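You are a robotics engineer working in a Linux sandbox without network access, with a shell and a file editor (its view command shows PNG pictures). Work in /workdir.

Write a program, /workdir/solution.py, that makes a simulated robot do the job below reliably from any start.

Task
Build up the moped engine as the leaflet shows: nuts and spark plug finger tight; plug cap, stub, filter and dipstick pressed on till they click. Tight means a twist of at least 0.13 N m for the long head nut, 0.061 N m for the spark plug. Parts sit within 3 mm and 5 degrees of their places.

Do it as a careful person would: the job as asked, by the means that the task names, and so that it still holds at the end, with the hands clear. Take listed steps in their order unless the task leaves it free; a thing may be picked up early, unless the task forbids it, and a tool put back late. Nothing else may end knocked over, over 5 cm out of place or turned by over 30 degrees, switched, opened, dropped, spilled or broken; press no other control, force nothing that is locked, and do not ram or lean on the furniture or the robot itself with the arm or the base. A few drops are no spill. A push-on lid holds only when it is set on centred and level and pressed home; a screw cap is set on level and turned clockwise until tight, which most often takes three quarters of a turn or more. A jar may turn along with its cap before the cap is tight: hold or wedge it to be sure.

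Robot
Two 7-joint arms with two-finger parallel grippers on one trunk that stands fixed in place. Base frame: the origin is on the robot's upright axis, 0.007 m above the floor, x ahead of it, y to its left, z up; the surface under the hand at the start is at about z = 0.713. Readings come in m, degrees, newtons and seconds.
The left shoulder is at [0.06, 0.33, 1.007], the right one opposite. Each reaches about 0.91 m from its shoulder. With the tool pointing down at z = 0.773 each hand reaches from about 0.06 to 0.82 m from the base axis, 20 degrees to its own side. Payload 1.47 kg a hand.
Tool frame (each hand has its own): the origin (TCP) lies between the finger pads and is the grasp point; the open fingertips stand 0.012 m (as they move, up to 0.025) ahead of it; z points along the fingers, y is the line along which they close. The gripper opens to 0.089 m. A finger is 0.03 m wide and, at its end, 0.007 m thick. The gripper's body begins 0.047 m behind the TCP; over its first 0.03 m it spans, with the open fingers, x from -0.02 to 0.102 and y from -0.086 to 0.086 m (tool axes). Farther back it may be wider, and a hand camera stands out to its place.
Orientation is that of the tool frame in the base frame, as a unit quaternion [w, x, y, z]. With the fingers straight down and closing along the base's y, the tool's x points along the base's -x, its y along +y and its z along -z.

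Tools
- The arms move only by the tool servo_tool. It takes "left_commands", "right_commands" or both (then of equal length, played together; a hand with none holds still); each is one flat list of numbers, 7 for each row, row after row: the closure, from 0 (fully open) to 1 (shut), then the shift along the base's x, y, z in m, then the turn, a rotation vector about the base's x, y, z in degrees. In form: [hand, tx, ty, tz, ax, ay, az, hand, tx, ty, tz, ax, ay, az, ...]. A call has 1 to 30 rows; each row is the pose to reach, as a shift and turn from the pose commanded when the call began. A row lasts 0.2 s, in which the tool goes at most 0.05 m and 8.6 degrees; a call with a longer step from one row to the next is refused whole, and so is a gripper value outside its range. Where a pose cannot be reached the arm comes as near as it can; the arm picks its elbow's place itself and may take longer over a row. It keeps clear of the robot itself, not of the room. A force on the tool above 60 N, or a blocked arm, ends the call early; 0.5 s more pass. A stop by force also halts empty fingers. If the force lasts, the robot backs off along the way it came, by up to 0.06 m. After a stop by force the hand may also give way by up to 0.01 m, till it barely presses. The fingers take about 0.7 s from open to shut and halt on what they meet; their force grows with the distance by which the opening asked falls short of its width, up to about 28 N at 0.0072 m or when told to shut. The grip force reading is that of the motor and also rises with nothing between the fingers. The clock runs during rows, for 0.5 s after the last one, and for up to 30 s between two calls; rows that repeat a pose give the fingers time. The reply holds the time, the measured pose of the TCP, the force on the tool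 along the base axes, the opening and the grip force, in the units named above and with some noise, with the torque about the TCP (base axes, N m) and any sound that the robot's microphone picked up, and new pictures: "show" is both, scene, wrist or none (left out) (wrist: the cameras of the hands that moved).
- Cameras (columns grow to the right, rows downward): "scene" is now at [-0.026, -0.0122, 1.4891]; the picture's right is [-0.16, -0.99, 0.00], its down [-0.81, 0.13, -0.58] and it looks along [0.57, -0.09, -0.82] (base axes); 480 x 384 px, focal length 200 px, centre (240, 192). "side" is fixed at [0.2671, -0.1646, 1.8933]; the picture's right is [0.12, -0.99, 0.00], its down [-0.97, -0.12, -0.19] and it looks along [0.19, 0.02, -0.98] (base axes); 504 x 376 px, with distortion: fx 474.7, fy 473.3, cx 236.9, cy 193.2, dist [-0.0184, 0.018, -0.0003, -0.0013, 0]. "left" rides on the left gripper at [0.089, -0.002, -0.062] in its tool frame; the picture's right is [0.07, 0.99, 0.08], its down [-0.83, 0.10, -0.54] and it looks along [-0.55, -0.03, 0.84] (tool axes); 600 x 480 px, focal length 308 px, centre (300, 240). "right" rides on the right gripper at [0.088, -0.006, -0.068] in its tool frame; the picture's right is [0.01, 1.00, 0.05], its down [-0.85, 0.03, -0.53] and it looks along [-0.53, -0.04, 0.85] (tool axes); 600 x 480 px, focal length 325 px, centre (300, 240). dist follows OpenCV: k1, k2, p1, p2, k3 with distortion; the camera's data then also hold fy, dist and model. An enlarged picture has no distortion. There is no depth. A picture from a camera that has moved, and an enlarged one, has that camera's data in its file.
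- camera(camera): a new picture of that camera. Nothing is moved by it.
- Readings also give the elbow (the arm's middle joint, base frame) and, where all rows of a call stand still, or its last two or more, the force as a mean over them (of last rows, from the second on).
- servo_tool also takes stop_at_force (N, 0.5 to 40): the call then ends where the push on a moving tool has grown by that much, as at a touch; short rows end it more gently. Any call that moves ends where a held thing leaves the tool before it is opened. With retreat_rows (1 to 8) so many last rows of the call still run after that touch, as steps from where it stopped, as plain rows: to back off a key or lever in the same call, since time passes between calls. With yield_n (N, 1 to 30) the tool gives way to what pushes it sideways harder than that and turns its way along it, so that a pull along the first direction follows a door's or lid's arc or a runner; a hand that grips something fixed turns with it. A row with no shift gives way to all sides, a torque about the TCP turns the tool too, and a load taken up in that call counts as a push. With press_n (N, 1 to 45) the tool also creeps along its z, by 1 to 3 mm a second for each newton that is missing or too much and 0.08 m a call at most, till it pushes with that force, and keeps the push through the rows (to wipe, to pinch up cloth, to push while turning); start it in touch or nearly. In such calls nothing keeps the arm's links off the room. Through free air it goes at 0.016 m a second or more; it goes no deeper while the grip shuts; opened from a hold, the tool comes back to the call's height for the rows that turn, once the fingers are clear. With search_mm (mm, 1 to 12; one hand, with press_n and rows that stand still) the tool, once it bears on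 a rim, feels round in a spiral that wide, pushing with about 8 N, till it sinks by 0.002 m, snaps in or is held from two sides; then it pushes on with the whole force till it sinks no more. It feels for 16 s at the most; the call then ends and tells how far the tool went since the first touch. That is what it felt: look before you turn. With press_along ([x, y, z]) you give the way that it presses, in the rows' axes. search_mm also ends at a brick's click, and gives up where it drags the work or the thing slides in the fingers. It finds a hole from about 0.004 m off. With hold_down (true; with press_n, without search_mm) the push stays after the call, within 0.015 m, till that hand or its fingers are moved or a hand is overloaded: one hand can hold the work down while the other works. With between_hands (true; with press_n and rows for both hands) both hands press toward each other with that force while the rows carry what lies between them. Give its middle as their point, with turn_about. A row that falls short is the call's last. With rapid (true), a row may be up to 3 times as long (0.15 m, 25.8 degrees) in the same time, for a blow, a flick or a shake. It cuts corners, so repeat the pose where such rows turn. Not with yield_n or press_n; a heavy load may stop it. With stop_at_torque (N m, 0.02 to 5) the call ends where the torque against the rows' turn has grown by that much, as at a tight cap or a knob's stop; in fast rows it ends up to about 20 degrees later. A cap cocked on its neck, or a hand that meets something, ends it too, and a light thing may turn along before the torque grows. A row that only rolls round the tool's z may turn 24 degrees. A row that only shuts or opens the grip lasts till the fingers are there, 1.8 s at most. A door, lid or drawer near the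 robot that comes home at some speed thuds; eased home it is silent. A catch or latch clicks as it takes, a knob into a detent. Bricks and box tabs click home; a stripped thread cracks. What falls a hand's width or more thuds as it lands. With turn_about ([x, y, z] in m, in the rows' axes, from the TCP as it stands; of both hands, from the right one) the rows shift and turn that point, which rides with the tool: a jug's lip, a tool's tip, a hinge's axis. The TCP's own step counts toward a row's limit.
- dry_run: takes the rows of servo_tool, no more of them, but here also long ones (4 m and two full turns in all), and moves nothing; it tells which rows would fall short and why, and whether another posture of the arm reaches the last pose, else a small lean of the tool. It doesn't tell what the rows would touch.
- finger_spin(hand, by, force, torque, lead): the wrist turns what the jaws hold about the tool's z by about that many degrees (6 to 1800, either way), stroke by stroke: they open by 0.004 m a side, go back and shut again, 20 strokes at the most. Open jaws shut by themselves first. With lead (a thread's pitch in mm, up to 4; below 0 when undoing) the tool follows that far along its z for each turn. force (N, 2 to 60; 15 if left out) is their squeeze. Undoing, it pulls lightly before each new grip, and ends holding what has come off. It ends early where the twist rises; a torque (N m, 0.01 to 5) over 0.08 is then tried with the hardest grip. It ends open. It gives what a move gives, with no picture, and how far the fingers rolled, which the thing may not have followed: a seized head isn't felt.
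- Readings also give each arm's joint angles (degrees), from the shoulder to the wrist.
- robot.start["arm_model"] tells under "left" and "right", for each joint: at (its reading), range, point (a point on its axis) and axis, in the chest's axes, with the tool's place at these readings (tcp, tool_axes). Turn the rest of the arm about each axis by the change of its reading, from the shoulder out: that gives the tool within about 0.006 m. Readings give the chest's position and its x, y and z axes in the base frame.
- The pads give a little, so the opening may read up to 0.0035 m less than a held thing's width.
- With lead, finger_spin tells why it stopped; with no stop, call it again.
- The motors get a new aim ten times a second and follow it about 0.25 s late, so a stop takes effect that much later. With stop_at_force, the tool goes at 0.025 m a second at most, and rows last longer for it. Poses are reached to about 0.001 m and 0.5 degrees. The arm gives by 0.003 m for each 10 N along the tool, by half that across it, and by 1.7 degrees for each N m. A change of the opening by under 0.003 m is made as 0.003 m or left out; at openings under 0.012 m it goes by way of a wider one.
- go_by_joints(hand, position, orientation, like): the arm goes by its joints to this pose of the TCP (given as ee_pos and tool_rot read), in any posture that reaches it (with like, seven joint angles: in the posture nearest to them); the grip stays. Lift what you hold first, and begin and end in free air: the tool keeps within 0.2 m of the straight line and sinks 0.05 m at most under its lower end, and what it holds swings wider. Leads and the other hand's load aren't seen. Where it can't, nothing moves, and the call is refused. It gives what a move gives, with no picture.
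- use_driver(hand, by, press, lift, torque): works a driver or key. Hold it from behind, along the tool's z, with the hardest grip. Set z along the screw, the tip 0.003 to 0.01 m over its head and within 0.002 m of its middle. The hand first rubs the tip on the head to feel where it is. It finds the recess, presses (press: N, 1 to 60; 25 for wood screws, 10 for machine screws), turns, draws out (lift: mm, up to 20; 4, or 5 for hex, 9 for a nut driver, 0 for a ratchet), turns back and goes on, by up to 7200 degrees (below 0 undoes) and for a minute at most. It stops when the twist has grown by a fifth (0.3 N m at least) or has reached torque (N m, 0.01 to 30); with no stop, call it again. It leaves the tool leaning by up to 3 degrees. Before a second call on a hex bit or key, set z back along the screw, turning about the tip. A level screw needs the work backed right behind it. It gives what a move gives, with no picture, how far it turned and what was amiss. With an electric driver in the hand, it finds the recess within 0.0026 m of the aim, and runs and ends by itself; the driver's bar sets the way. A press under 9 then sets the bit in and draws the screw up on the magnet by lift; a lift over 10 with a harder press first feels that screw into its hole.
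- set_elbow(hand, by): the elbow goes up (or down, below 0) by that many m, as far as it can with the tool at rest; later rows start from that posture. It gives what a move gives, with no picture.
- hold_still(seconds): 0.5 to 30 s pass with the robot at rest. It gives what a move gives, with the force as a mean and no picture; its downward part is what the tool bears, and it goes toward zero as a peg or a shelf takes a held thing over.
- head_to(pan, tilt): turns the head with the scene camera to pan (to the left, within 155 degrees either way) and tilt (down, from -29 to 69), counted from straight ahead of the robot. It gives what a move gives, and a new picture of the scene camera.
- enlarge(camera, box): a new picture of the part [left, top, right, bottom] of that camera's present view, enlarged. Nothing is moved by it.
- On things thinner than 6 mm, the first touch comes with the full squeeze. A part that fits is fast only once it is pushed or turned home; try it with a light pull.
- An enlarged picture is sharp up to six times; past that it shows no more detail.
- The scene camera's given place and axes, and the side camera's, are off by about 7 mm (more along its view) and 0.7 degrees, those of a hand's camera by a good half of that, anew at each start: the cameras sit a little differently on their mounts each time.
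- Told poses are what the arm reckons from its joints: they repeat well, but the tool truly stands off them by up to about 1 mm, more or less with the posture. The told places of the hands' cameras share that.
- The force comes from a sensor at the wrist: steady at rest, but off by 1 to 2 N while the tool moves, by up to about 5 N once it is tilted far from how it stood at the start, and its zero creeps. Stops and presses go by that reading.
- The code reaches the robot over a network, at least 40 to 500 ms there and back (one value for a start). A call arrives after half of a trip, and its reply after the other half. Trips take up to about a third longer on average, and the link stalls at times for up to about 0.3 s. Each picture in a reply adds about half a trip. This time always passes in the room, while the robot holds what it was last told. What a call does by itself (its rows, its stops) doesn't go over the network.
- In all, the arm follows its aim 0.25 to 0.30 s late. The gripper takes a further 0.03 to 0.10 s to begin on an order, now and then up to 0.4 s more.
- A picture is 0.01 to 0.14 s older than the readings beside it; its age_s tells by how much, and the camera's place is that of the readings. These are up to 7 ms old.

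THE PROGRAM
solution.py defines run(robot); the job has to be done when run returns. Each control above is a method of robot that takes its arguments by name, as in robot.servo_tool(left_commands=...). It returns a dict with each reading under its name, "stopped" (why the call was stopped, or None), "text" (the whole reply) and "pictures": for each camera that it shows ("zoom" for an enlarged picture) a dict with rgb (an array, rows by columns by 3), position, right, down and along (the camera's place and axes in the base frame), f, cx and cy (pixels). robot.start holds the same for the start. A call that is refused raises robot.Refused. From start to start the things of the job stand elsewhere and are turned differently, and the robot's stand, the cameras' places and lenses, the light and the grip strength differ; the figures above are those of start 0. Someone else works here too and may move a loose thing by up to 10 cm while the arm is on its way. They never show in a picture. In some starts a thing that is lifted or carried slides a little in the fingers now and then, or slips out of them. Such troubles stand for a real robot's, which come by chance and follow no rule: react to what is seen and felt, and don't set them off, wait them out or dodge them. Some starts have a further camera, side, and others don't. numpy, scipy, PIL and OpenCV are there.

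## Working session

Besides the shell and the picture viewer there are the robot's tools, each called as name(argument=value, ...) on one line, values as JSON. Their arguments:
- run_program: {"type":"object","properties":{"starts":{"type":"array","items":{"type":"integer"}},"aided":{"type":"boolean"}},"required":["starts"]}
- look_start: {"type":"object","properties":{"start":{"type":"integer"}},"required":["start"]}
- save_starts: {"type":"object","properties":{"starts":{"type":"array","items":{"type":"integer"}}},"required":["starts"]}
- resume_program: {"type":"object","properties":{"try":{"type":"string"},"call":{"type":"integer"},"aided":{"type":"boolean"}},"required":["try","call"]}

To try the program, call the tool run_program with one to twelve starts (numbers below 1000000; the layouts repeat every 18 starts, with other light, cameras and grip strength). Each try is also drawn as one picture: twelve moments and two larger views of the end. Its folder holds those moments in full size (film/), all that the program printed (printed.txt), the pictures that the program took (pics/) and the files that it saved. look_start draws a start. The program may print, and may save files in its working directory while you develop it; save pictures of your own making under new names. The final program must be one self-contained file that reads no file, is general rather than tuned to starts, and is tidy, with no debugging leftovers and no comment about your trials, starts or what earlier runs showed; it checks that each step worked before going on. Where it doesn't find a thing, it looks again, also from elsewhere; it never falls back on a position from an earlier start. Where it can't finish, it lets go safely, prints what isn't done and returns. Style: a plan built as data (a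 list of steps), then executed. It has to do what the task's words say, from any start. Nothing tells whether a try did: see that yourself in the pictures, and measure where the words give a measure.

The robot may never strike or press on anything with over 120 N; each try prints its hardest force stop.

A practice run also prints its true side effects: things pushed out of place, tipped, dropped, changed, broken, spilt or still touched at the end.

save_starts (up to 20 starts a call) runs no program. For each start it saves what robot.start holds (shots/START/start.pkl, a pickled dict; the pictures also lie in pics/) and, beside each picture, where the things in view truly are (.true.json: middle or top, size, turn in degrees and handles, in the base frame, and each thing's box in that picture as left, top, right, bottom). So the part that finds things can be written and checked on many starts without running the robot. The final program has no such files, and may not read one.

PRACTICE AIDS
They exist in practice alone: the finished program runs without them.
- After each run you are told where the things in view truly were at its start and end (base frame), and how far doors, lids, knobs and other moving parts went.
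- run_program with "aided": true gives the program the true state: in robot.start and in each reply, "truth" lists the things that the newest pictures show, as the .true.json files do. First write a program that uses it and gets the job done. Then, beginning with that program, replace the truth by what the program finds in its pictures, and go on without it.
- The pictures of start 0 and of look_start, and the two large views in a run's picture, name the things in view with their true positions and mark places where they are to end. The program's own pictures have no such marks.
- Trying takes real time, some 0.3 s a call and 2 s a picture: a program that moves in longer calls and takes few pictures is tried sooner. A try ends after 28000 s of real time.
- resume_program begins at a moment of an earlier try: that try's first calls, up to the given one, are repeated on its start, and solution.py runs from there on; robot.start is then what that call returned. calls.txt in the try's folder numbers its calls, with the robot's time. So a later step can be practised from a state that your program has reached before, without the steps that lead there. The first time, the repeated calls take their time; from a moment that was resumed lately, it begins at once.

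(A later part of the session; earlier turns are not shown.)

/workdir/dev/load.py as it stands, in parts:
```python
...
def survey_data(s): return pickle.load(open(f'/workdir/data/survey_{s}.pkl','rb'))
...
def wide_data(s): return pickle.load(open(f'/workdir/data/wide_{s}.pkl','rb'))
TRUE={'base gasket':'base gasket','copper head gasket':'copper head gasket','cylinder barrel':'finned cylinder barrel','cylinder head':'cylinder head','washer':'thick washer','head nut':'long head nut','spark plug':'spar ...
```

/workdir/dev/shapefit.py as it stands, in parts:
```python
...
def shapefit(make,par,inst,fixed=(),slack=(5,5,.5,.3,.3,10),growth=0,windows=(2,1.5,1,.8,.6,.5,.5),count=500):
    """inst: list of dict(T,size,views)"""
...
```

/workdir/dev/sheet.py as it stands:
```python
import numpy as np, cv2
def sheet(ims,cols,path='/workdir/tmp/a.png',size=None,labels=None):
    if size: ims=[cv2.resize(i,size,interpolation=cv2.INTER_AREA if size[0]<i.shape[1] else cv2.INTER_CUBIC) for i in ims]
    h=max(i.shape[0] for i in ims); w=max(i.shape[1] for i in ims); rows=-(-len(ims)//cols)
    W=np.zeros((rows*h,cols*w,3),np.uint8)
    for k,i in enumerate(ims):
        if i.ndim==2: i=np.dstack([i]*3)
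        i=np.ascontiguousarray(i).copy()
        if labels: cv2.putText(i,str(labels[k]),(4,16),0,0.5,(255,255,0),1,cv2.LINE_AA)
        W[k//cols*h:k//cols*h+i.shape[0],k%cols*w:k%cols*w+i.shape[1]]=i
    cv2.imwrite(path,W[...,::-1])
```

```bash
cd /workdir && cat src/50_bench.py dev/x_survey.py
```

```text
# ---------------------------------------------------------------- finding things on the bench

def best(fits):
    return max(fits, key=lambda fit: fit.score)


def clearest(views, points, screens, count):
    """The views that show most of the points, and largest."""
    shares = [v.sees(points, screens).mean() ** 2 / v.pixel_size(points.mean(0)) for v in views]
    return [views[k] for k in np.argsort(shares)[::-1][:count] if shares[k] > 0]


def tinted(tones, hue, width=24):
    """Where tones are of that hue (degrees), or without colour if there is none."""
    chroma = tones[..., 1] + 1j * tones[..., 2]
    if hue is None:
        return abs(chroma) < 0.17
    return (abs(chroma) > 0.14) & (abs(np.angle(chroma / np.exp(1j * np.radians(hue)), deg=True)) < width)


class Bench:
    """The table and what is known to stand on it."""

    def __init__(self):
        self.table = self.walls = self.engine = self.leaflet = self.size = None
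        self.parts, self.clutter, self.shapes = [], [], {}

    def find_table(self, overview, views=()):
        """Finds the table, which has a wall at its back and one at its left."""
        poses = [shift(0.62, 0, self.height if self.engine else 0.72) @ turn(Z, y) for y in np.arange(-18, 19, 1.5)]
        fits = {}
        for width in np.arange(1.18, 1.29, 0.02):
            top = Shape([], [block(0.7, width, -0.03, 0)], [slab(0.7, width, 0)])
            rough = search(top, poses, grid(0.28, 0.01), [overview], 8 * MM, count=200)[0]
            fits[top] = refine(top, rough.pose, [overview, *views], (20, 20, 0 if self.engine else 8, 0, 0, 3), 25 * MM,
                               self.things(), count=900)
        top = max(fits, key=lambda shape: fits[shape].score)
        if fits[top].score < 0.2:
            raise Trouble("the table is not in view")
        self.table = Thing(top, fits[top].pose)
        back, left, _ = top.corners.max(0)
        self.walls = Thing(Shape([block(3, 1, -1, 2, at=(0, left + 0.485)), block(1, 3, -1, 2, at=(back + 0.485, 0))]),
                           fits[top].pose)

    @property
    def height(self):
        return self.table.pose[2, 3]

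    def things(self, *but):
        return [t for t in (self.engine, self.leaflet, *self.parts) if t and t not in but]

    def cells(self, step):
        """A grid over the table's top."""
        x, y, _ = self.table.shape.corners.max(0)
        return apply(self.table.pose, np.mgrid[-x:x:step, -y:y:step, :1][..., 0].transpose(1, 2, 0))

    def tones(self, view):
        """A view's tones, counted from those of the bare table."""
        if view.ground is None:
            cells = self.cells(0.015).reshape(-1, 3)
            bare = view.project(cells[view.sees(cells, [self.engine, self.leaflet])])
            view.ground = np.median(sample(view.tones, bare) if len(bare) > 9 else view.tones[0], 0)
        return view.tones - view.ground

    def find_engine(self, views, spots):
        """Finds the engine, and by it the table's height and the size of the kit."""
        levels = self.height + np.arange(-30, 30) * MM
        over = spots[:, 2] - levels[:, None]
        level = levels[np.argmax(np.sum(abs(over) < 2.5 * MM, 1) - np.sum(abs(over + 15 * MM) < 11 * MM, 1))]
        found = []
        for size, tile in itertools.product((0.965, 1.03), grid(0.16, 0.16)):
            centre = np.r_[apply(self.table.pose, tile)[:2], level]
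            poses = [shift(centre) @ turn(Z, heading(self.table.pose[:, 0]) + yaw) for yaw in range(-110, -69, 5)]
            near = clearest(views, centre + grid(0.1, 0.05) + 0.08 * Z, (), 4)
            if near:
                found.append((search(Shape(**ENGINE, size=size * MM), poses, grid(0.08, 0.005), near, 2.5 * MM,
                                     count=150)[0], size))
        fits = []
        for fit, size in sorted(found, key=lambda f: -f[0].score)[:3]:
            near = clearest(views, apply(fit.pose, Shape(**ENGINE, size=MM).corners[::9]), (), 8)
            for reach in (6 * MM, 4 * MM, 2.5 * MM):
                fit = refine(Shape(**ENGINE, size=size * MM), fit.pose, near, (5, 5, 4, 0, 0, 3), reach, growth=0.03,
                             count=600)
                size *= fit.growth
            fits.append(fit._replace(growth=size))
        fit = best(fits)
        if fit.score < 0.35:
            raise Trouble("the engine is not in view")
        self.size = fit.growth * MM
        self.engine = Thing(Shape(**ENGINE, size=self.size), fit.pose)
        self.table.pose = shift(Z * (fit.pose[2, 3] - self.height)) @ self.table.pose

    def find_leaflet(self, overview, views):
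        plain = [overview.without_print(0.03)] + [view.without_print(0.08) for view in views]
        poses = [shift(0.78, 0, self.height) @ turn(Z, yaw) for yaw in range(-20, 21, 2)]
        fits = []
        for size in np.arange(0.9, 1.12, 0.04) * MM:
            shape = Shape(**LEAFLET, size=size)
            fit = search(shape, poses, grid(0.3, 0.01), plain[:1], 7 * MM, count=200)[0]
            near = plain[:1] + clearest(plain[1:], apply(fit.pose, grid(0.22, 0.02, [Y])), [self.engine], 6)
            fit = search(shape, [fit.pose @ turn(Z, yaw) for yaw in range(-4, 5, 2)], grid(0.05, 0.004), near, 4 * MM,
                         [self.engine], 200)[0]
            fit = refine(shape, fit.pose, near, (15, 15, 0, 0, 1, 3), 12 * MM, [self.engine], growth=0.02)
            fits.append(fit._replace(growth=size * fit.growth))
        self.leaflet = Thing(Shape(**LEAFLET, size=best(fits).growth), best(fits).pose)

    def shape(self, kind):
        if kind.name not in self.shapes:
            self.shapes[kind.name] = Shape(**kind.drawing, size=self.size)
        return self.shapes[kind.name]

    def mosaic(self, views, cells):
        """The mean of the tones that the views show at the cells, leaving out the things that are known."""
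        total, weights = 0, 0.1
        for view in views:
            free = cv2.distanceTransform(np.pad(1 - view.cover(view.screens + self.things()), 1), cv2.DIST_L2, 3)
            weight = view.flatten((free[1:-1, 1:-1] - 2).clip(0, 15) / 15, cells)
            weight *= (cells - view.eye) @ view.camera[:3, 2] > 0
            total, weights = total + view.flatten(self.tones(view), cells) * weight[..., None], weights + weight
        return total / weights[..., None]

    def hints(self, kind, tilt, support, views, count):
        """Places that suggest such a part: by its ring if it stands, else as a coloured or a bright patch."""
        shape, step = self.shape(kind), 1.5 * MM
        radius, z = self.size * np.array(kind.ring)
        cells = self.cells(step) + Z * (support * MM + (apply(resting(shape, tilt), shape.middle)[2] if tilt else z))
        tones = self.mosaic(views, cells)
        if not tilt:
            v, u = np.mgrid[-20:21, -20:21]
            ring = np.exp(-(np.hypot(u, v) - radius / step) ** 2 + 2j * np.arctan2(v, u))
            field = edge_field(tones, 0.06) / abs(ring).sum()
            lure = cv2.filter2D(field[..., 0], -1, ring.real) + cv2.filter2D(field[..., 1], -1, ring.imag)
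        else:
            lure = tinted(tones, kind.hue).astype(np.float32)
            if kind.hue is None:
                lure *= cv2.morphologyEx(tones[..., 0], cv2.MORPH_TOPHAT,
                                         cv2.getStructuringElement(cv2.MORPH_ELLIPSE, (13, 13)))
            lure = cv2.GaussianBlur(lure, (0, 0), 0.25 * shape.radius / step)
        lure[[0, 1, 2, -3, -2, -1]] = lure[:, :12] = lure[:, -12:] = 0
        for thing in self.things():
            margin = 12 * MM if thing is self.leaflet else 3 * MM
            near = norm(cells - thing.middle, axis=2) < thing.shape.radius + margin
            lure[near] *= thing.distance(cells[near]) > margin
        peaks = (lure == ndimage.maximum_filter(lure, int(2 * shape.radius / step))) & (lure > 0.02)
        return cells[peaks][np.argsort(-lure[peaks])[:count]], np.sort(lure[peaks])[::-1]

    def colour_share(self, part, views):
        """How much of a part's face has the colour that it should have."""
        face = apply(part.pose, self.size * disc(*part.kind.face, 12))
        tones = np.concatenate([sample(self.tones(v), v.project(face[v.sees(face, self.things(part))])) for v in views])
        lit = tones[:, 0] + 0.6 * norm(tones[:, 1:], axis=1) > -0.25
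        return np.sum(lit & tinted(tones, part.kind.hue)) / max(len(tones), 1)

    def recognise(self, kind, place, views, rests, reach, screens):
        """The best fit of such a part that rests within reach of a place."""
        shape, fits = self.shape(kind), []
        step = max(1.2 * MM, shape.radius / 25)
        for tilt, support in rests:
            yaws = np.arange(0, 360 if tilt % 180 else kind.period + 1e-3, 7.5 if shape.radius > 0.03 else 12)
            poses = [shift(*place[:2], self.height + support * MM) @ turn(Z, y) @ resting(shape, tilt) for y in yaws]
            fits += search(shape, poses, grid(reach, step), views[:4], 0.7 * step, screens, 70)[:4]
        return best(refine(shape, fit.pose, views, (3, 3, 1, 0, 0, 8), screens=screens, count=120)
                    for fit in sorted(fits, key=lambda fit: -fit.score)[:3])

    def find(self, kind, views, count):
        """Up to so many parts of that kind, other than the known ones, the likeliest first."""
        shape, screens, found = self.shape(kind), self.things(), []
        for rest in kind.rests:
            if sum(part.score > 0.4 for part in found) >= count:
                break
            for place, lure in zip(*self.hints(kind, *rest, views, 2 * count + 5)):
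                near = clearest(views, place + grid(shape.radius, shape.radius), screens, 6)
                if not near:
                    continue
                fit = self.recognise(kind, place, near, [rest], 4 * MM + (0.6 * shape.radius if rest[0] else 0), screens)
                part = Thing(shape, fit.pose, kind)
                part.score = fit.score; part.lure = lure; part.col = self.colour_share(part, near); part.score *= min(1, part.col / 0.5)
                found.append(part)
        apart = []
        for part in sorted(found, key=lambda p: -p.score):
            if all(t.distance(part.middle[None])[0] > 4 * MM for t in screens + apart):
                apart.append(part)
        return apart


import pickle, time
class Chain:
    def __init__(self, start, name):
        model, chest = start["arm_model"][name], np.array(start["chest position"])
        self.at = np.array(model["at"])
        self.low, self.high = np.array(model["range"]).T
        self.points, self.axes = np.array(model["point"]) + chest, unit(model["axis"])
        self.tool = pose(Rotation.from_matrix(np.array(model["tool_axes"]).T).as_matrix(), model["tcp"] + chest)
        self.shoulder = self.points[0]
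    def forward(self, joints):
        R, t = np.tile(np.eye(3), (len(joints), 1, 1)), np.zeros((len(joints), 3))
        points, axes = [], []
        for p, a, by in zip(self.points, self.axes, np.radians(joints - self.at).T[:, :, None, None]):
            points.append(R @ p + t); axes.append(R @ a)
            K = np.cross(np.eye(3), a)
            R = R @ (np.eye(3) + np.sin(by) * K + (1 - np.cos(by)) * K @ K)
            t = points[-1] - R @ p
        T = np.tile(np.eye(4), (len(joints), 1, 1)); T[:, :3, :3], T[:, :3, 3] = R, t
        return T @ self.tool, np.stack(points, 1), np.stack(axes, 1)
    def solve(self, targets, joints, mobility=(1,1,0,1,1,1,1), rounds=40):
        joints = np.array(joints, float)
        for _ in range(rounds):
            T, points, axes = self.forward(joints)
            error = np.c_[targets[:, :3, 3] - T[:, :3, 3], 0.25 * np.radians(turn_between(T, targets))]
            J = np.concatenate([np.cross(axes, T[:, None, :3, 3] - points), 0.25 * axes], 2) * np.array(mobility)[:, None]
            step = np.degrees(J @ np.linalg.solve(J.transpose(0, 2, 1) @ J + 1e-4 * np.eye(6), error[..., None]))[..., 0]
            joints += step / np.maximum(1, abs(step[:, :6]).max(1, keepdims=True) / 20)
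            joints[:, 6] = (joints[:, 6] + 180) % 360 - 180
            joints[:, :6] = np.clip(joints, self.low + 4, self.high - 4)[:, :6]
        return joints, norm(error, axis=1)
def cam_pose(c): return pose(Rotation.from_matrix(np.array([c['right'],c['down'],c['along']]).T).as_matrix(),c['position'])
def tool_pose(r,n):
    w,x,y,z=r[n+'_tool_rot']; return pose(Rotation.from_quat([x,y,z,w]).as_matrix(),r[n+'_ee_pos'])
def run(robot):
    t0=time.time(); LOG=[]; ALL={}; N={}
    K={n:Chain(robot.start,n) for n in('left','right')}
    def jump(n,T):
        k=K[n]; az=heading(T[:3,3]-0.25*T[:3,2]-k.shoulder)*k.axes[0][2]
        seeds=np.array([[az-j,10,j,100,0,70,0] for j in (0,20,-20,40,-40)])
        q,e=k.solve(np.tile(T,(5,1,1)),seeds); P=k.forward(q)[1]
        cost=e*1e4+abs(q[:,2])/100+np.maximum(0,P[:,3,1]-0.33)*30; i=cost.argmin()
        x,y,z,w=Rotation.from_matrix(T[:3,:3]).as_quat()
        try: r=robot.go_by_joints(hand=n,position=T[:3,3].tolist(),orientation=[float(v) for v in(w,x,y,z)],like=q[i].tolist())
        except robot.Refused as ex: print('REF',n,T[:3,3],e[i],ex); return
        if r['stopped']: print('STOP',r['stopped'])
        if abs(q[i]-r[n+'_joint angles']).max()>8: print(n,np.round(q[i]),r[n+'_joint angles'])
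        return r
    def keep(r,c,cam,tag):
        d=dict(c,cam=cam,tag=tag)
        if r: d.update(T=tool_pose(r,cam),j=r[cam+'_joint angles'],gap=r[cam+'_finger_gap'])
        LOG.append(d)
    park=lambda s: shift(0.24,0.32*s,1.15)@turn(Z,180)@DOWN
    jump('right',park(-1)); jump('left',park(1))
    r=robot.head_to(pan=0,tilt=52); keep(None,r['pictures']['scene'],'scene','wide'); c=r['pictures']['scene']; truth=r.get('truth')
    def box(c,P,h):
        q=apply(inv(cam_pose(c)),P); u,v=c['cx']+c['f']*q[0]/q[2],c['cy']+c['f']*q[1]/q[2]; h*=c['f']/q[2]
        return [float(x) for x in(u-1.25*h,v-h,u+1.25*h,v+h)]
    keep(None,robot.enlarge(camera='scene',box=box(c,[0.82,0,0.85],0.27))['pictures']['zoom'],'scene','leaflet')
    for y in(0.27,-0.3): keep(None,robot.enlarge(camera='scene',box=box(c,[0.48,y,0.72],0.3))['pictures']['zoom'],'scene','table')
    for n,s in(('right',-1),('left',1)):
        far=0.42 if s<0 else 0.28
        for (x,y,z,yaw,tilt) in [(0.36,far,1.05,180,35),(0.6,far,1.05,180,35),(0.66,0.12,1.08,180,38),(0.38,0.1,1.05,180,28),(0.5,0.2,1.05,100,10),(0.45,0.24,1.08,20,5),(0.5,0.22,1.05,260,0),(0.58,0.03,1.08,230,20)]:
            r=jump(n,shift(x,y*s,z)@turn(Z,yaw*s)@turn(Y,tilt)@DOWN)
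            if r:
                rr=robot.camera(camera=n); c=rr['pictures'][n]; keep(r,c,n,'survey')
                for t in rr['truth']:
                    key=(t['name'],round(t['centre'][0],2),round(t['centre'][1],2)); ALL[key]=t
                    b=box(c,t['centre'],max(0.04,0.65*max(t['size']))); u,v=(b[0]+b[2])/2,(b[1]+b[3])/2
                    if min(b)>0 and b[2]<600 and (v<240 or abs(u-300)<70 and b[3]<450) and N.get(key,0)<3 and norm(c['position']-t['centre'])<0.5:
                        N[key]=N.get(key,0)+1; keep(r,robot.enlarge(camera=n,box=b)['pictures']['zoom'],n,t['name']); LOG[-1]['thing']=t
                if yaw==20:
                    for g in (0.3,0.6,0.85,1,0):
                        r=robot.servo_tool(**{n+'_commands':[g,0,0,0,0,0,0]*2}); keep(r,robot.camera(camera=n)['pictures'][n],n,'fingers'); LOG[-1]['g']=g
                if yaw in(100,20): keep(None,robot.enlarge(camera='scene',box=box(LOG[0],np.array([x,y*s,z+0.07]),0.15))['pictures']['zoom'],'scene','gripper'); LOG[-1]['T']=tool_pose(r,n)
        jump(n,park(s))
    pickle.dump(dict(start=robot.start,log=LOG,truth=list(ALL.values())),open('log.pkl','wb')); print(time.time()-t0)
```

```bash
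cd /workdir && cat dev/load.py dev/shapefit.py dev/t_find.py dev/par.sh dev/truth.py; ls runs; df -h . | tail -1
```

```text
import glob,sys,pickle,time,os
os.environ['OPENBLAS_NUM_THREADS']=os.environ['OMP_NUM_THREADS']='1'
sys.path.insert(0,'/workdir/dev')
from sheet import sheet
for f in sorted(glob.glob('/workdir/src/*.py')): exec(compile(open(f).read(),f,'exec'))
np.set_printoptions(suppress=True,linewidth=170,precision=4)
def survey_data(s): return pickle.load(open(f'/workdir/data/survey_{s}.pkl','rb'))
CAL=pickle.load(open('/workdir/data/cal.pkl','rb')) if os.path.exists('/workdir/data/cal.pkl') else {}
def mkview(s,c):
    v=View(c,told_pose(c)@CAL[s,c['cam']]['fix']); v.tool=told_pose(c)@inv(CAL[s,c['cam']]['mount']); v.c=c; return v
def draw(view,items,n=500,screens=(),up=1,gain=1):
    im=np.clip(view.rgb*float(gain),0,255).astype('u1')
    if up>1: im=cv2.resize(im,None,fx=up,fy=up,interpolation=cv2.INTER_CUBIC)
    for k,(shape,T) in enumerate(items):
        for u,v in outline(shape,T,view,n,screens)[1]*up: im[int(v),int(u)]=[(0,255,0),(255,255,0),(0,255,255),(255,0,255)][k%4]
    return im
def plane_view(view,origin,ax,ay,half,res=0.1,gridmm=5):
    """picture resampled on a plane, mm grid"""
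    a=np.arange(-half[0],half[0],res); b=np.arange(half[1],-half[1],-res)
    P=np.asarray(origin)+MM*(a[None,:,None]*ax+b[:,None,None]*ay); im=sample(view.rgb,view.project(P)).copy()
    for t in np.arange(-300,300,gridmm):
        i=int(round((t+half[0])/res)); j=int(round((half[1]-t)/res)); col=(255,255,0) if t==0 else (0,255,255) if t%(2*gridmm)==0 else (0,160,0)
        if 0<=i<im.shape[1]: im[::5,i]=col
        if 0<=j<im.shape[0]: im[j,::5]=col
    return im
def geo4():
    L=pickle.load(open('/workdir/tmp/geo4.pkl','rb')); fix=calibrate([View(c,told_pose(c)) for c in L[:10]])[0]
    return [View(c,told_pose(c)@fix) for c in L]
def tri(*obs):
    A=0;b=0
    for v,uv in obs:
        d=v.rays(np.array([uv],float))[0]; M=np.eye(3)-np.outer(d,d); A=A+M; b=b+M@v.eye
    P=np.linalg.solve(A,b); return P
def onz(v,uv,z):
    d=v.rays(np.array([uv],float))[0]; return v.eye+d*(z-v.eye[2])/d[2]
def wide_data(s): return pickle.load(open(f'/workdir/data/wide_{s}.pkl','rb'))
TRUE={'base gasket':'base gasket','copper head gasket':'copper head gasket','cylinder barrel':'finned cylinder barrel','cylinder head':'cylinder head','washer':'thick washer','head nut':'long head nut','spark plug':'spark plug','plug cap':'spark plug cap','dipstick':'oil dipstick','intake stub':'intake stub','air filter':'air filter'}
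exec(open('/workdir/dev/load.py').read())
def samples(sh,eye,count):
    sight=eye-sh.tail; one,other=np.sum(sh.one_side*sight,1)>0,np.sum(sh.other_side*sight,1)>0
    span=sh.head-sh.tail; length=norm(np.cross(span,unit(sight)),axis=1)*((one!=other)|(one&sh.is_crease))*(1+sh.is_mark)
    ends=np.cumsum(length+1e-15); along=(np.arange(count)+.5)/count*ends[-1]; e=np.searchsorted(ends,along); fr=(ends[e]-along)/(length[e]+1e-15)
    P=sh.head[e]-span[e]*fr[:,None]; ok=~sh.hides(P,eye); return e[ok],fr[ok]
def at(sh,e,fr): return sh.head[e]-(sh.head-sh.tail)[e]*fr[:,None]
def shapefit(make,par,inst,fixed=(),slack=(5,5,.5,.3,.3,10),growth=0,windows=(2,1.5,1,.8,.6,.5,.5),count=500):
    """inst: list of dict(T,size,views)"""
    keys=[k for k in par if k not in fixed]; nk=len(keys); spread=np.r_[np.multiply(slack[:3],MM),np.radians(slack[3:]),growth]
    for I in inst: I['moved']=np.zeros(7)
    for w in windows:
        H=np.eye(nk)*0.3; g=np.zeros(nk); keep=[]
        for I in inst:
            sh=make(size=I['size']*MM,**par,**I.get('kw',{})); alt=[make(size=I['size']*MM,**{**par,k:par[k]+0.01},**I.get('kw',{})) for k in keys]; T=I['T']; c=apply(T,sh.middle)
            A=[np.c_[np.zeros((7,nk)),np.eye(7)]]; b=[-I['moved']]
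            for v in I['views']:
                e,fr=samples(sh,apply(inv(T),v.eye),count); ok=v.sees(apply(T,at(sh,e,fr)),I.get('screens',())); e,fr=e[ok],fr[ok]
                if len(e)<5: continue
                P=apply(T,at(sh,e,fr)); px=v.project(P); n=unit(v.project(apply(T,at(sh,e,fr+0.01)))-px)[:,::-1]*(1,-1)
                span=max(w*MM/v.pixel_size(c),1.8); miss,cl=nearest_edges(v,px,n,span)
                Js=[np.sum((v.project(apply(T,at(a,e,fr)))-px)*n,1)/0.01 for a in alt]
                Jp=[np.sum((v.project(P+1e-5*m)-px)*n,1)/1e-5*s for m,s in zip([*np.eye(3)[:,None],*np.cross(np.eye(3)[:,None],P-c),P-T[:3,3]],spread)]
                wt=np.sqrt(cl/(1+(3*miss/span)**2))/np.hypot(.8,.25*MM/v.pixel_size(c)); A.append(np.array(Js+Jp).T*wt[:,None]); b.append(miss*wt)
            A=np.concatenate(A); b=np.concatenate(b); N=A.T@A; r=A.T@b; Ni=inv(N[nk:,nk:]); B=N[:nk,nk:]
            H+=N[:nk,:nk]-B@Ni@B.T; g+=r[:nk]-B@Ni@r[nk:]; keep.append((Ni,B,r,c))
        d=np.linalg.solve(H,g)
        for k,x in zip(keys,d): par[k]+=x
        for I,(Ni,B,r,c) in zip(inst,keep):
            st=Ni@(r[nk:]-B.T@d); I['moved']+=st; st=st*spread; I['size']*=1+st[6]; I['T']=about(c,pose(Rotation.from_rotvec(st[3:6]).as_matrix(),st[:3]))@I['T']
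    print({k:round(float(v),2) for k,v in par.items()})
    return par
def corners(x,y): return list(itertools.product((-x,x),(-y,y)))
def m_engine(size,sx=24,sy=22,top=207,sr=2.9,tr=3,tc=1,th=192,pr=17,pz=141,pc=1,dz=96.5,dl=68,dw=62,cz=89.5,cw=64,ce=158,ix=86,ir=12,ox=140,orr=5,p0=-60,p1=174,pw=140,pt=5.5,sc=12,scr=5,scz=6.5,fr=38,fz=50,fy=58,fc=5):
    S=[block(p1-p0,pw,0,pt,at=((p0+p1)/2,0)),lathe((pr,dz),(pr,pz-2*pc),(pr-pc,pz)),block(dl,dw,cz-5,dz)]
    S+=[lathe((sr,dz),(sr,th),(tr,th),(tr,top-tc*1.5),(tr-tc,top),sides=16,at=a) for a in corners(sx,sy)]
    S+=[block(ce-34,cw,cz-1,cz,at=((ce+34)/2,0))]
    B=[block(200,63,10,cz-1,at=(57,0)),apply(shift(0,0,fz)@turn(X,90),lathe((fr,-52),(fr,fy-fc),(fr-fc,fy)))]
    M=[disc(ir,cz,at=(ix,0)),disc(orr,cz,at=(ox,0))]+[disc(scr,scz,16,(x,y)) for x in(p0+sc,p1-sc) for y in(pw/2-sc,sc-pw/2)]
    return Shape(S,B,M,size)
def m_gasket(size,l=68,w=58,c=5,t=1.5,sx=24,sy=22,hr=4,br=19.5):
    return Shape([block(l,w,0,t,c)],[],[disc(br,t,48)]+[disc(hr,t,at=a) for a in corners(sx,sy)],size)
def m_barrel(size,l=64,w=58,c=5,h=66,sx=24,sy=22,hr=4,br=18.5,fl=96,fw=60,fc=12,fz=62):
    return Shape([block(l,w,fz,h,c),block(fl,fw,fz-2,fz,fc)],[block(80,59,0,fz-2,12)],[disc(br,h,48)]+[disc(hr,h,at=a) for a in corners(sx,sy)],size)
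def m_head(size,l=64,w=58,c=5,h=18,sx=24,sy=22,hr=4,br=6.5,fl=95,fw=60,fc=12,f0=3,f1=5,x1=35,x2=40,x3=45,w1=56,w2=50,w3=44,z1=32,z2=32,z3=32,ft=2):
    return Shape([block(l,w,h-2,h,c),block(fl,fw,f0,f1,fc)]+[block(ft,ww,8,zz,at=(s*xx,0)) for s in(-1,1) for xx,ww,zz in((x1,w1,z1),(x2,w2,z2),(x3,w3,z3))],[block(62,56,0,h-2,5)],[disc(br,h)]+[disc(hr,h,at=a) for a in corners(sx,sy)],size)
def m_washer(size,r=7.75,h=4,hr=4): return Shape([lathe((r,0),(r,h))],[],[disc(hr,h)],size)
def m_nut(size,r=7.5,h=22.7,dr=6.3,dh=24.3,tr=4.7,t=26.5,hr=3.3): return Shape([lathe((r,0),(r,h),sides=6),lathe((dr,h),(dr,dh),(tr,t))],[],[disc(hr,0)[::-1]],size)
def m_plug(size,br=5.6,tr=6.6,th=13,cr=9.3,ch=16,xr=11,xh=24,ir=6.1,ih=58.5,er=2.8,t=66): return Shape([lathe((br,0),(tr,1.2),(tr,th)),lathe((cr,th),(cr,ch)),lathe((xr,ch),(xr,xh),sides=6),lathe((ir,xh),(ir,ih)),lathe((er,ih),(er,t))],[],[],size)
def m_cap(size,r=10.25,h=30,nr=7.5,nh=34,n2=42.5,tr=6.5,t=44,hr=7): return Shape([lathe((r,0),(r,h),(nr,nh),(nr,n2),(tr,t))],[],[disc(hr,0)[::-1]],size)
def m_dip(size,r0=2.4,r=3.4,h=21,r2=4.6,h2=23.5,kh=30,kr=10.6,k2=47,tr=9,t=49): return Shape([lathe((r0,0),(r,2),(r,h),(r2,h2),(r2,kh)),lathe((kr,kh),(kr,k2),(tr,t))],[],[],size)
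def m_stub(size,r0=11.5,h0=9,r=18,h=19,r2=9.5,h2=27,r3=8.5,t=29,hr=6.5): return Shape([lathe((r0,0),(r0,h0)),lathe((r,h0),(r,h)),lathe((r2,h),(r2,h2),(r3,t))],[],[disc(hr,t)],size)
def m_filter(size,r0=14,h0=14,r=22,h=43,r2=21,t=46): return Shape([lathe((r0,0),(r0,h0)),lathe((r,h0),(r,h),(r2,t))],[],[],size)
import inspect
def defaults(f): return {k:float(p.default) for k,p in inspect.signature(f).parameters.items() if k not in('size','gap')}
def tipz(gap): return 0.012+np.sqrt(0.055**2-(0.035465-(0.0887-gap)/2)**2)-0.042039
def m_fingers(size,gap,w=30,t=7,tip=0,l=36,c=3,g=0,t2=13,l2=16):
    z=tipz(gap)*1000+tip; S=[];B=[]
    for s in(0,180):
        T=turn(Z,s)@shift(0,gap*500+g,z)@turn(X,-90)
        S.append(apply(T,block(w,l+10,0,t,c,at=(0,l/2+5)))); B.append(apply(T,block(30,50,t,t2,at=(0,l2+25))));B.append(apply(T,block(40,50,1,45,at=(0,l+25))))
    return Shape(S,B,[],size)
exec(open('/workdir/dev/shapefit.py').read())
cv2.setNumThreads(1)
for s in map(int,sys.argv[1:]):
    d=wide_data(s); t0=time.time(); c=d['log'][0]; ov=View(c,told_pose(c))
    V=[mkview(s,c) for c in d['log'] if c['tag']=='survey']
    for v in V: v.screens=[Thing(m_fingers(MM,v.c['gap']),v.tool)]
    b=Bench(); b.find_table(ov); w0=b.walls.distance(np.array([[.05,0,1]]))[0]; b.find_engine(V,np.r_[CAL[s,'left']['spots'],CAL[s,'right']['spots']]); b.find_leaflet(ov,V); b.find_table(ov,V); w1=b.walls.distance(np.array([[.05,0,1]]))[0]; out=f'{s} {b.size*1000:.3f} t{time.time()-t0:.0f} w{w0:.3f} {w1:.3f}'
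    for kind,n in[(BARREL,1),(BASE_GASKET,1),(HEAD_GASKET,1),(HEAD,1),(FILTER,1),(CAP,1),(DIPSTICK,1),(PLUG,1),(STUB,1),(WASHER,4),(NUT,4)]:
        F=b.find(kind,V,n); b.parts+=F[:n]; tr=[t['centre'] for t in d['truth'] if t['name']==TRUE[kind.name]]
        err=max([min(norm(p.middle-t) for p in F[:n]) for t in tr]+[0]) if F else 1
        if err>.004 or not F or F[:n][-1].score<.45 or (len(F)>n and F[n].score>F[n-1].score-.2): out+=f" | {kind.name.split()[-1][:4]} {F[:n][-1].score if F else 0:.2f}/{F[n].score if len(F)>n else 0:.2f}"+(f' ERR {err*1000:.0f}' if err>.004 else '')
    print(out.replace('0.','.'),f't{time.time()-t0:.0f}',flush=True)
    pickle.dump([(t.kind.name,t.pose) for t in b.parts],open(f'data/parts_{s}.pkl','wb'))
    cells=b.cells(.003)+Z*.006; P=b.parts; b.parts=[]; m=b.mosaic(V,cells); cv2.imwrite(f'tmp/m{s}.png',(m[::-1,::-1,0]*200+100).clip(0,255).astype('u1'))
#!/bin/bash
(python $1 18 19 20 21 22 23 24 25 26 > tmp/o1 2>&1 & python $1 27 28 29 30 31 32 33 34 35 > tmp/o2 2>&1; wait; cat tmp/o1 tmp/o2)
import json,glob,pickle,numpy as np
def truth(s):
    out={}
    for f in glob.glob(f'/workdir/shots/{s}/pics/*.true.json'):
        for t in json.load(open(f))['things']:
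            out[(t['name'],tuple(t.get('centre',t.get('top',[]))))]=t
    return [out[k] for k in sorted(out)]
if __name__=='__main__':
    import collections
    by=collections.defaultdict(list)
    for s in range(18):
        for t in truth(s): by[t['name']].append((s,t))
    for n,l in by.items():
        print(n,len(l))
        if n in('thick washer','long head nut'):
            print('  ',collections.Counter((tuple(t['size']),t['tilt']) for s,t in l))
            c=np.array([t['centre'] for s,t in l]); print(c.min(0),c.max(0))
            continue
        print('  ',collections.Counter((tuple(t['size']),t['tilt']) for s,t in l))
        print('  ',' '.join(f"{s}:({t['centre'][0]:.2f},{t['centre'][1]:.2f},{t['yaw']:.0f})" for s,t in l))
    for s in range(18):
        d=pickle.load(open(f'/workdir/shots/{s}/start.pkl','rb'))
        print(s,d['left_ee_pos'],d['left_joint angles'],d['right_ee_pos'],d['right_joint angles'],[t['foot_top_z'][0] for t in truth(s) if t['name']=='cylinder head'],[d['pictures'][c]['f'] for c in('scene','left','right')])
002_start0
003_start0
005_start4
006_start5
007_start4
008_start0
008_start1
008_start13
009_start18
009_start19
009_start20
009_start21
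009_start22
009_start23
009_start24
009_start25
009_start26
009_start27
009_start28
009_start29
010_start30
010_start31
010_start32
010_start33
010_start34
010_start35
/dev/vda        252G  4.3G   77G   6% /
```

View /workdir/start0/pics/000_scene.png

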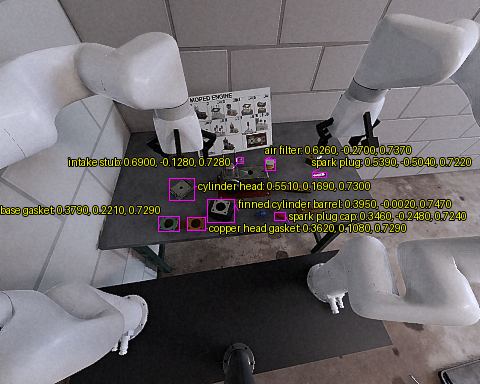

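```bash
cd /workdir && cat dev/sheet.py && python - <<'E'
exec(open('dev/shapefit.py').read())
d=survey_data(18)
L=d['log']
print([(c['cam'],c['tag']) for c in L if c['tag'] in('leaflet','survey')])
ims=[cv2.resize([c for c in L if c['tag']=='leaflet'][0]['rgb'],(600,480),interpolation=cv2.INTER_CUBIC)]+[c['rgb'] for c in L if c['tag']=='survey'][1:6:2]
im=np.vstack([np.hstack(ims[:2]),np.hstack(ims[2:4])])
cv2.imwrite('tmp/a.png',im[...,::-1])
print(d['start']['arm_model'])
print(d['start'].keys())
E
```

```text
import numpy as np, cv2
def sheet(ims,cols,path='/workdir/tmp/a.png',size=None,labels=None):
    if size: ims=[cv2.resize(i,size,interpolation=cv2.INTER_AREA if size[0]<i.shape[1] else cv2.INTER_CUBIC) for i in ims]
    h=max(i.shape[0] for i in ims); w=max(i.shape[1] for i in ims); rows=-(-len(ims)//cols)
    W=np.zeros((rows*h,cols*w,3),np.uint8)
    for k,i in enumerate(ims):
        if i.ndim==2: i=np.dstack([i]*3)
        i=np.ascontiguousarray(i).copy()
        if labels: cv2.putText(i,str(labels[k]),(4,16),0,0.5,(255,255,0),1,cv2.LINE_AA)
        W[k//cols*h:k//cols*h+i.shape[0],k%cols*w:k%cols*w+i.shape[1]]=i
    cv2.imwrite(path,W[...,::-1])
[('scene', 'leaflet'), ('right', 'survey'), ('right', 'survey'), ('right', 'survey'), ('right', 'survey'), ('right', 'survey'), ('right', 'survey'), ('right', 'survey'), ('right', 'survey'), ('left', 'survey'), ('left', 'survey'), ('left', 'survey'), ('left', 'survey'), ('left', 'survey'), ('left', 'survey'), ('left', 'survey'), ('left', 'survey')]
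{'left': {'at': [25.16, 6.95, 13.79, 86.86, -1.66, 86.41, -141.0], 'range': [[-175.0, 175.0], [-116.0, 118.0], [-175.0, 175.0], [-3.0, 181.0], [-175.0, 175.0], [-95.0, 178.0], [-175.0, 175.0]], 'point': [[0.06, 0.33, 0.0], [0.06, 0.33, 0.0], [0.0921, 0.3149, 0.2908], [0.1326, 0.2821, 0.2847], [0.4036, 0.0658, 0.3404], [0.4036, 0.0658, 0.3404], [0.4627, 0.0181, 0.2433]], 'axis': [[0.0, 0.0, -1.0], [0.4251, 0.9051, 0.0], [-0.1096, 0.0515, -0.9926], [0.6271, 0.7784, -0.0289], [-0.7761, 0.6275, 0.0631], [0.6288, 0.7776, 0.0], [0.0004, -0.0002, 1.0]], 'slides': [False, False, False, False, False, False, False], 'tcp': [0.4626, 0.0181, 0.0935], 'tool_axes': [[-1.0, -0.0007, 0.0004], [-0.0007, 1.0, 0.0002], [-0.0004, 0.0002, -1.0]]}, 'right': {'at': [79.21, -44.96, -44.96, 111.71, -30.66, 101.69, -142.85], 'range': [[-175.0, 175.0], [-116.0, 118.0], [-175.0, 175.0], [-3.0, 181.0], [-175.0, 175.0], [-95.0, 178.0], [-175.0, 175.0]], 'point': [[0.06, -0.33, 0.0], [0.06, -0.33, 0.0], [0.0212, -0.5334, 0.2073], [0.0626, -0.5145, 0.2336], [0.3431, -0.3519, 0.3683], [0.3431, -0.3519, 0.3683], [0.4037, -0.306, 0.2714]], 'axis': [[0.0, 0.0, 1.0], [-0.9823, 0.1873, 0.0], [-0.1323, -0.6942, 0.7076], [-0.6015, 0.6236, 0.4993], [0.7809, 0.5908, 0.2029], [-0.6033, 0.7975, 0.0], [0.0002, 0.0002, -1.0]], 'slides': [False, False, False, False, False, False, False], 'tcp': [0.4038, -0.306, 0.1216], 'tool_axes': [[-1.0, 0.0008, -0.0002], [0.0008, 1.0, 0.0002], [0.0002, 0.0002, -1.0]]}}
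dict_keys(['stopped', 'text', 'time_s', 'left_ee_pos', 'left_tool_rot', 'left_wrist_force', 'left_torque', 'left_finger_gap', 'left_grasp_force', 'left_joint angles', 'left_elbow', 'right_ee_pos', 'right_tool_rot', 'right_wrist_force', 'right_torque', 'right_finger_gap', 'right_grasp_force', 'right_joint angles', 'right_elbow', 'chest position', 'chest axes', 'head pan, tilt', 'truth', 'pictures', 'arm_model'])
```

View /workdir/tmp/a.png

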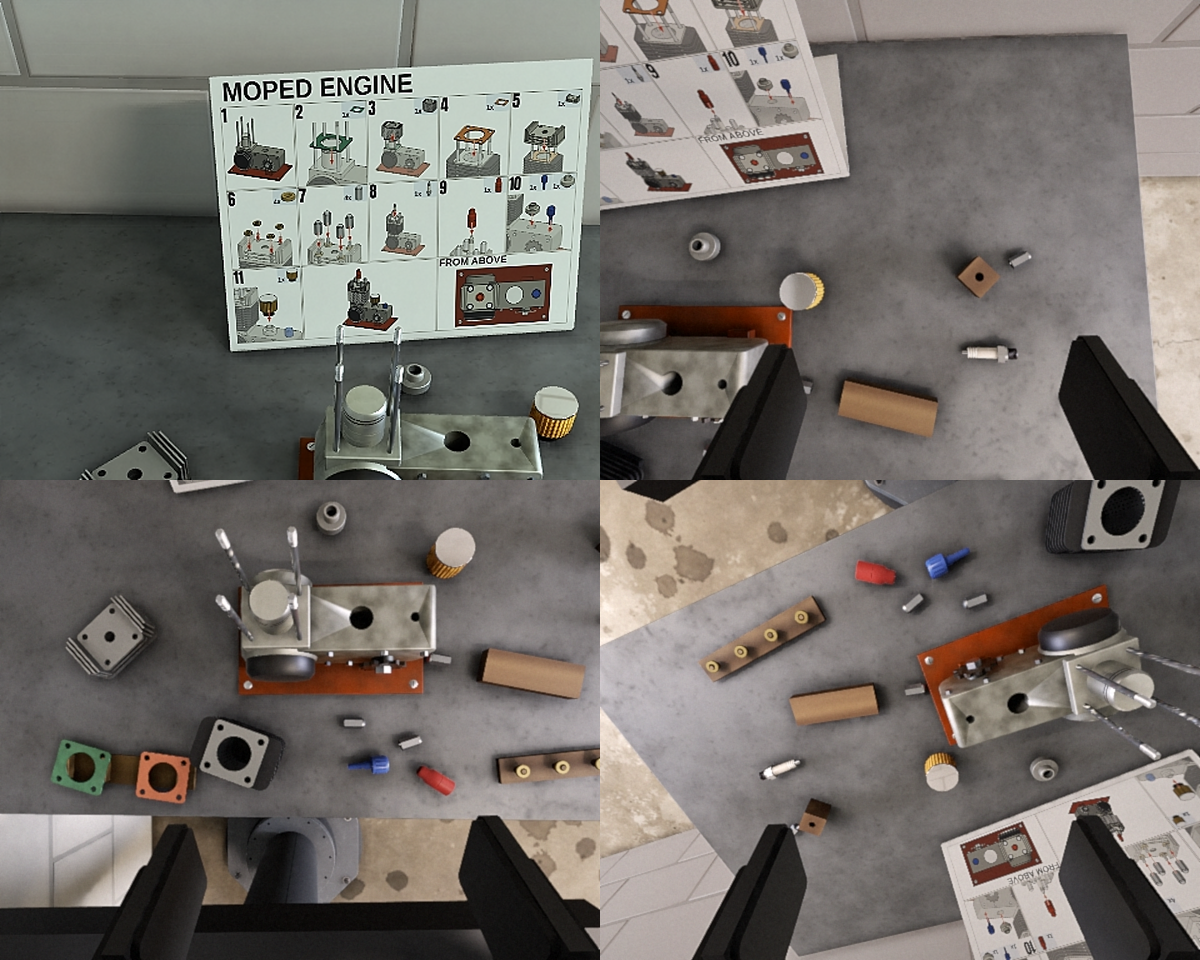

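```bash
cd /workdir && python - <<'E'
exec(open('dev/shapefit.py').read())
import collections
by=collections.defaultdict(list)
E=pickle.load(open('data/engine.pkl','rb'))
for s in range(18,36):
    d=wide_data(s)
    for t in d['truth']:
        if t['name'] not in TRUE.values(): by[t['name']].append((s,t['size'],t['tilt'],round(E[s][1],3)))
for k,v in by.items(): print(k,v)
d=survey_data(18)
G=[c for c in d['log'] if c['tag']=='gripper']
d=survey_data(21)
G+=[c for c in d['log'] if c['tag']=='gripper']
sheet([c['rgb'] for c in G[:6]],3)
E
```

```text
dipstick block [(20, [0.035, 0.035, 0.036], 90, np.float64(1.01)), (23, [0.033, 0.033, 0.034], 90, np.float64(0.944)), (29, [0.033, 0.033, 0.034], 90, np.float64(0.955)), (35, [0.037, 0.037, 0.038], 0, np.float64(1.054))]
leaflet [(20, [0.414, 0.19, 0.262], 0, np.float64(1.01)), (23, [0.435, 0.2, 0.275], 0, np.float64(0.944)), (29, [0.454, 0.208, 0.287], 0, np.float64(0.955)), (32, [0.435, 0.2, 0.275], 0, np.float64(1.005)), (33, [0.439, 0.202, 0.278], 0, np.float64(1.014)), (35, [0.431, 0.198, 0.272], 0, np.float64(1.054))]
gasket rest [(23, [0.183, 0.038, 0.015], 0, np.float64(0.944)), (29, [0.187, 0.039, 0.016], 0, np.float64(0.955)), (33, [0.176, 0.037, 0.015], 0, np.float64(1.014)), (35, [0.201, 0.042, 0.015], 0, np.float64(1.054))]
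drilled wooden block [(23, [0.108, 0.038, 0.016], 0, np.float64(0.944)), (29, [0.109, 0.038, 0.016], 0, np.float64(0.955)), (32, [0.116, 0.04, 0.017], 0, np.float64(1.005)), (35, [0.121, 0.042, 0.018], 0, np.float64(1.054))]
washer peg board [(29, [0.172, 0.031, 0.02], 0, np.float64(0.955)), (35, [0.19, 0.034, 0.022], 0, np.float64(1.054))]
```

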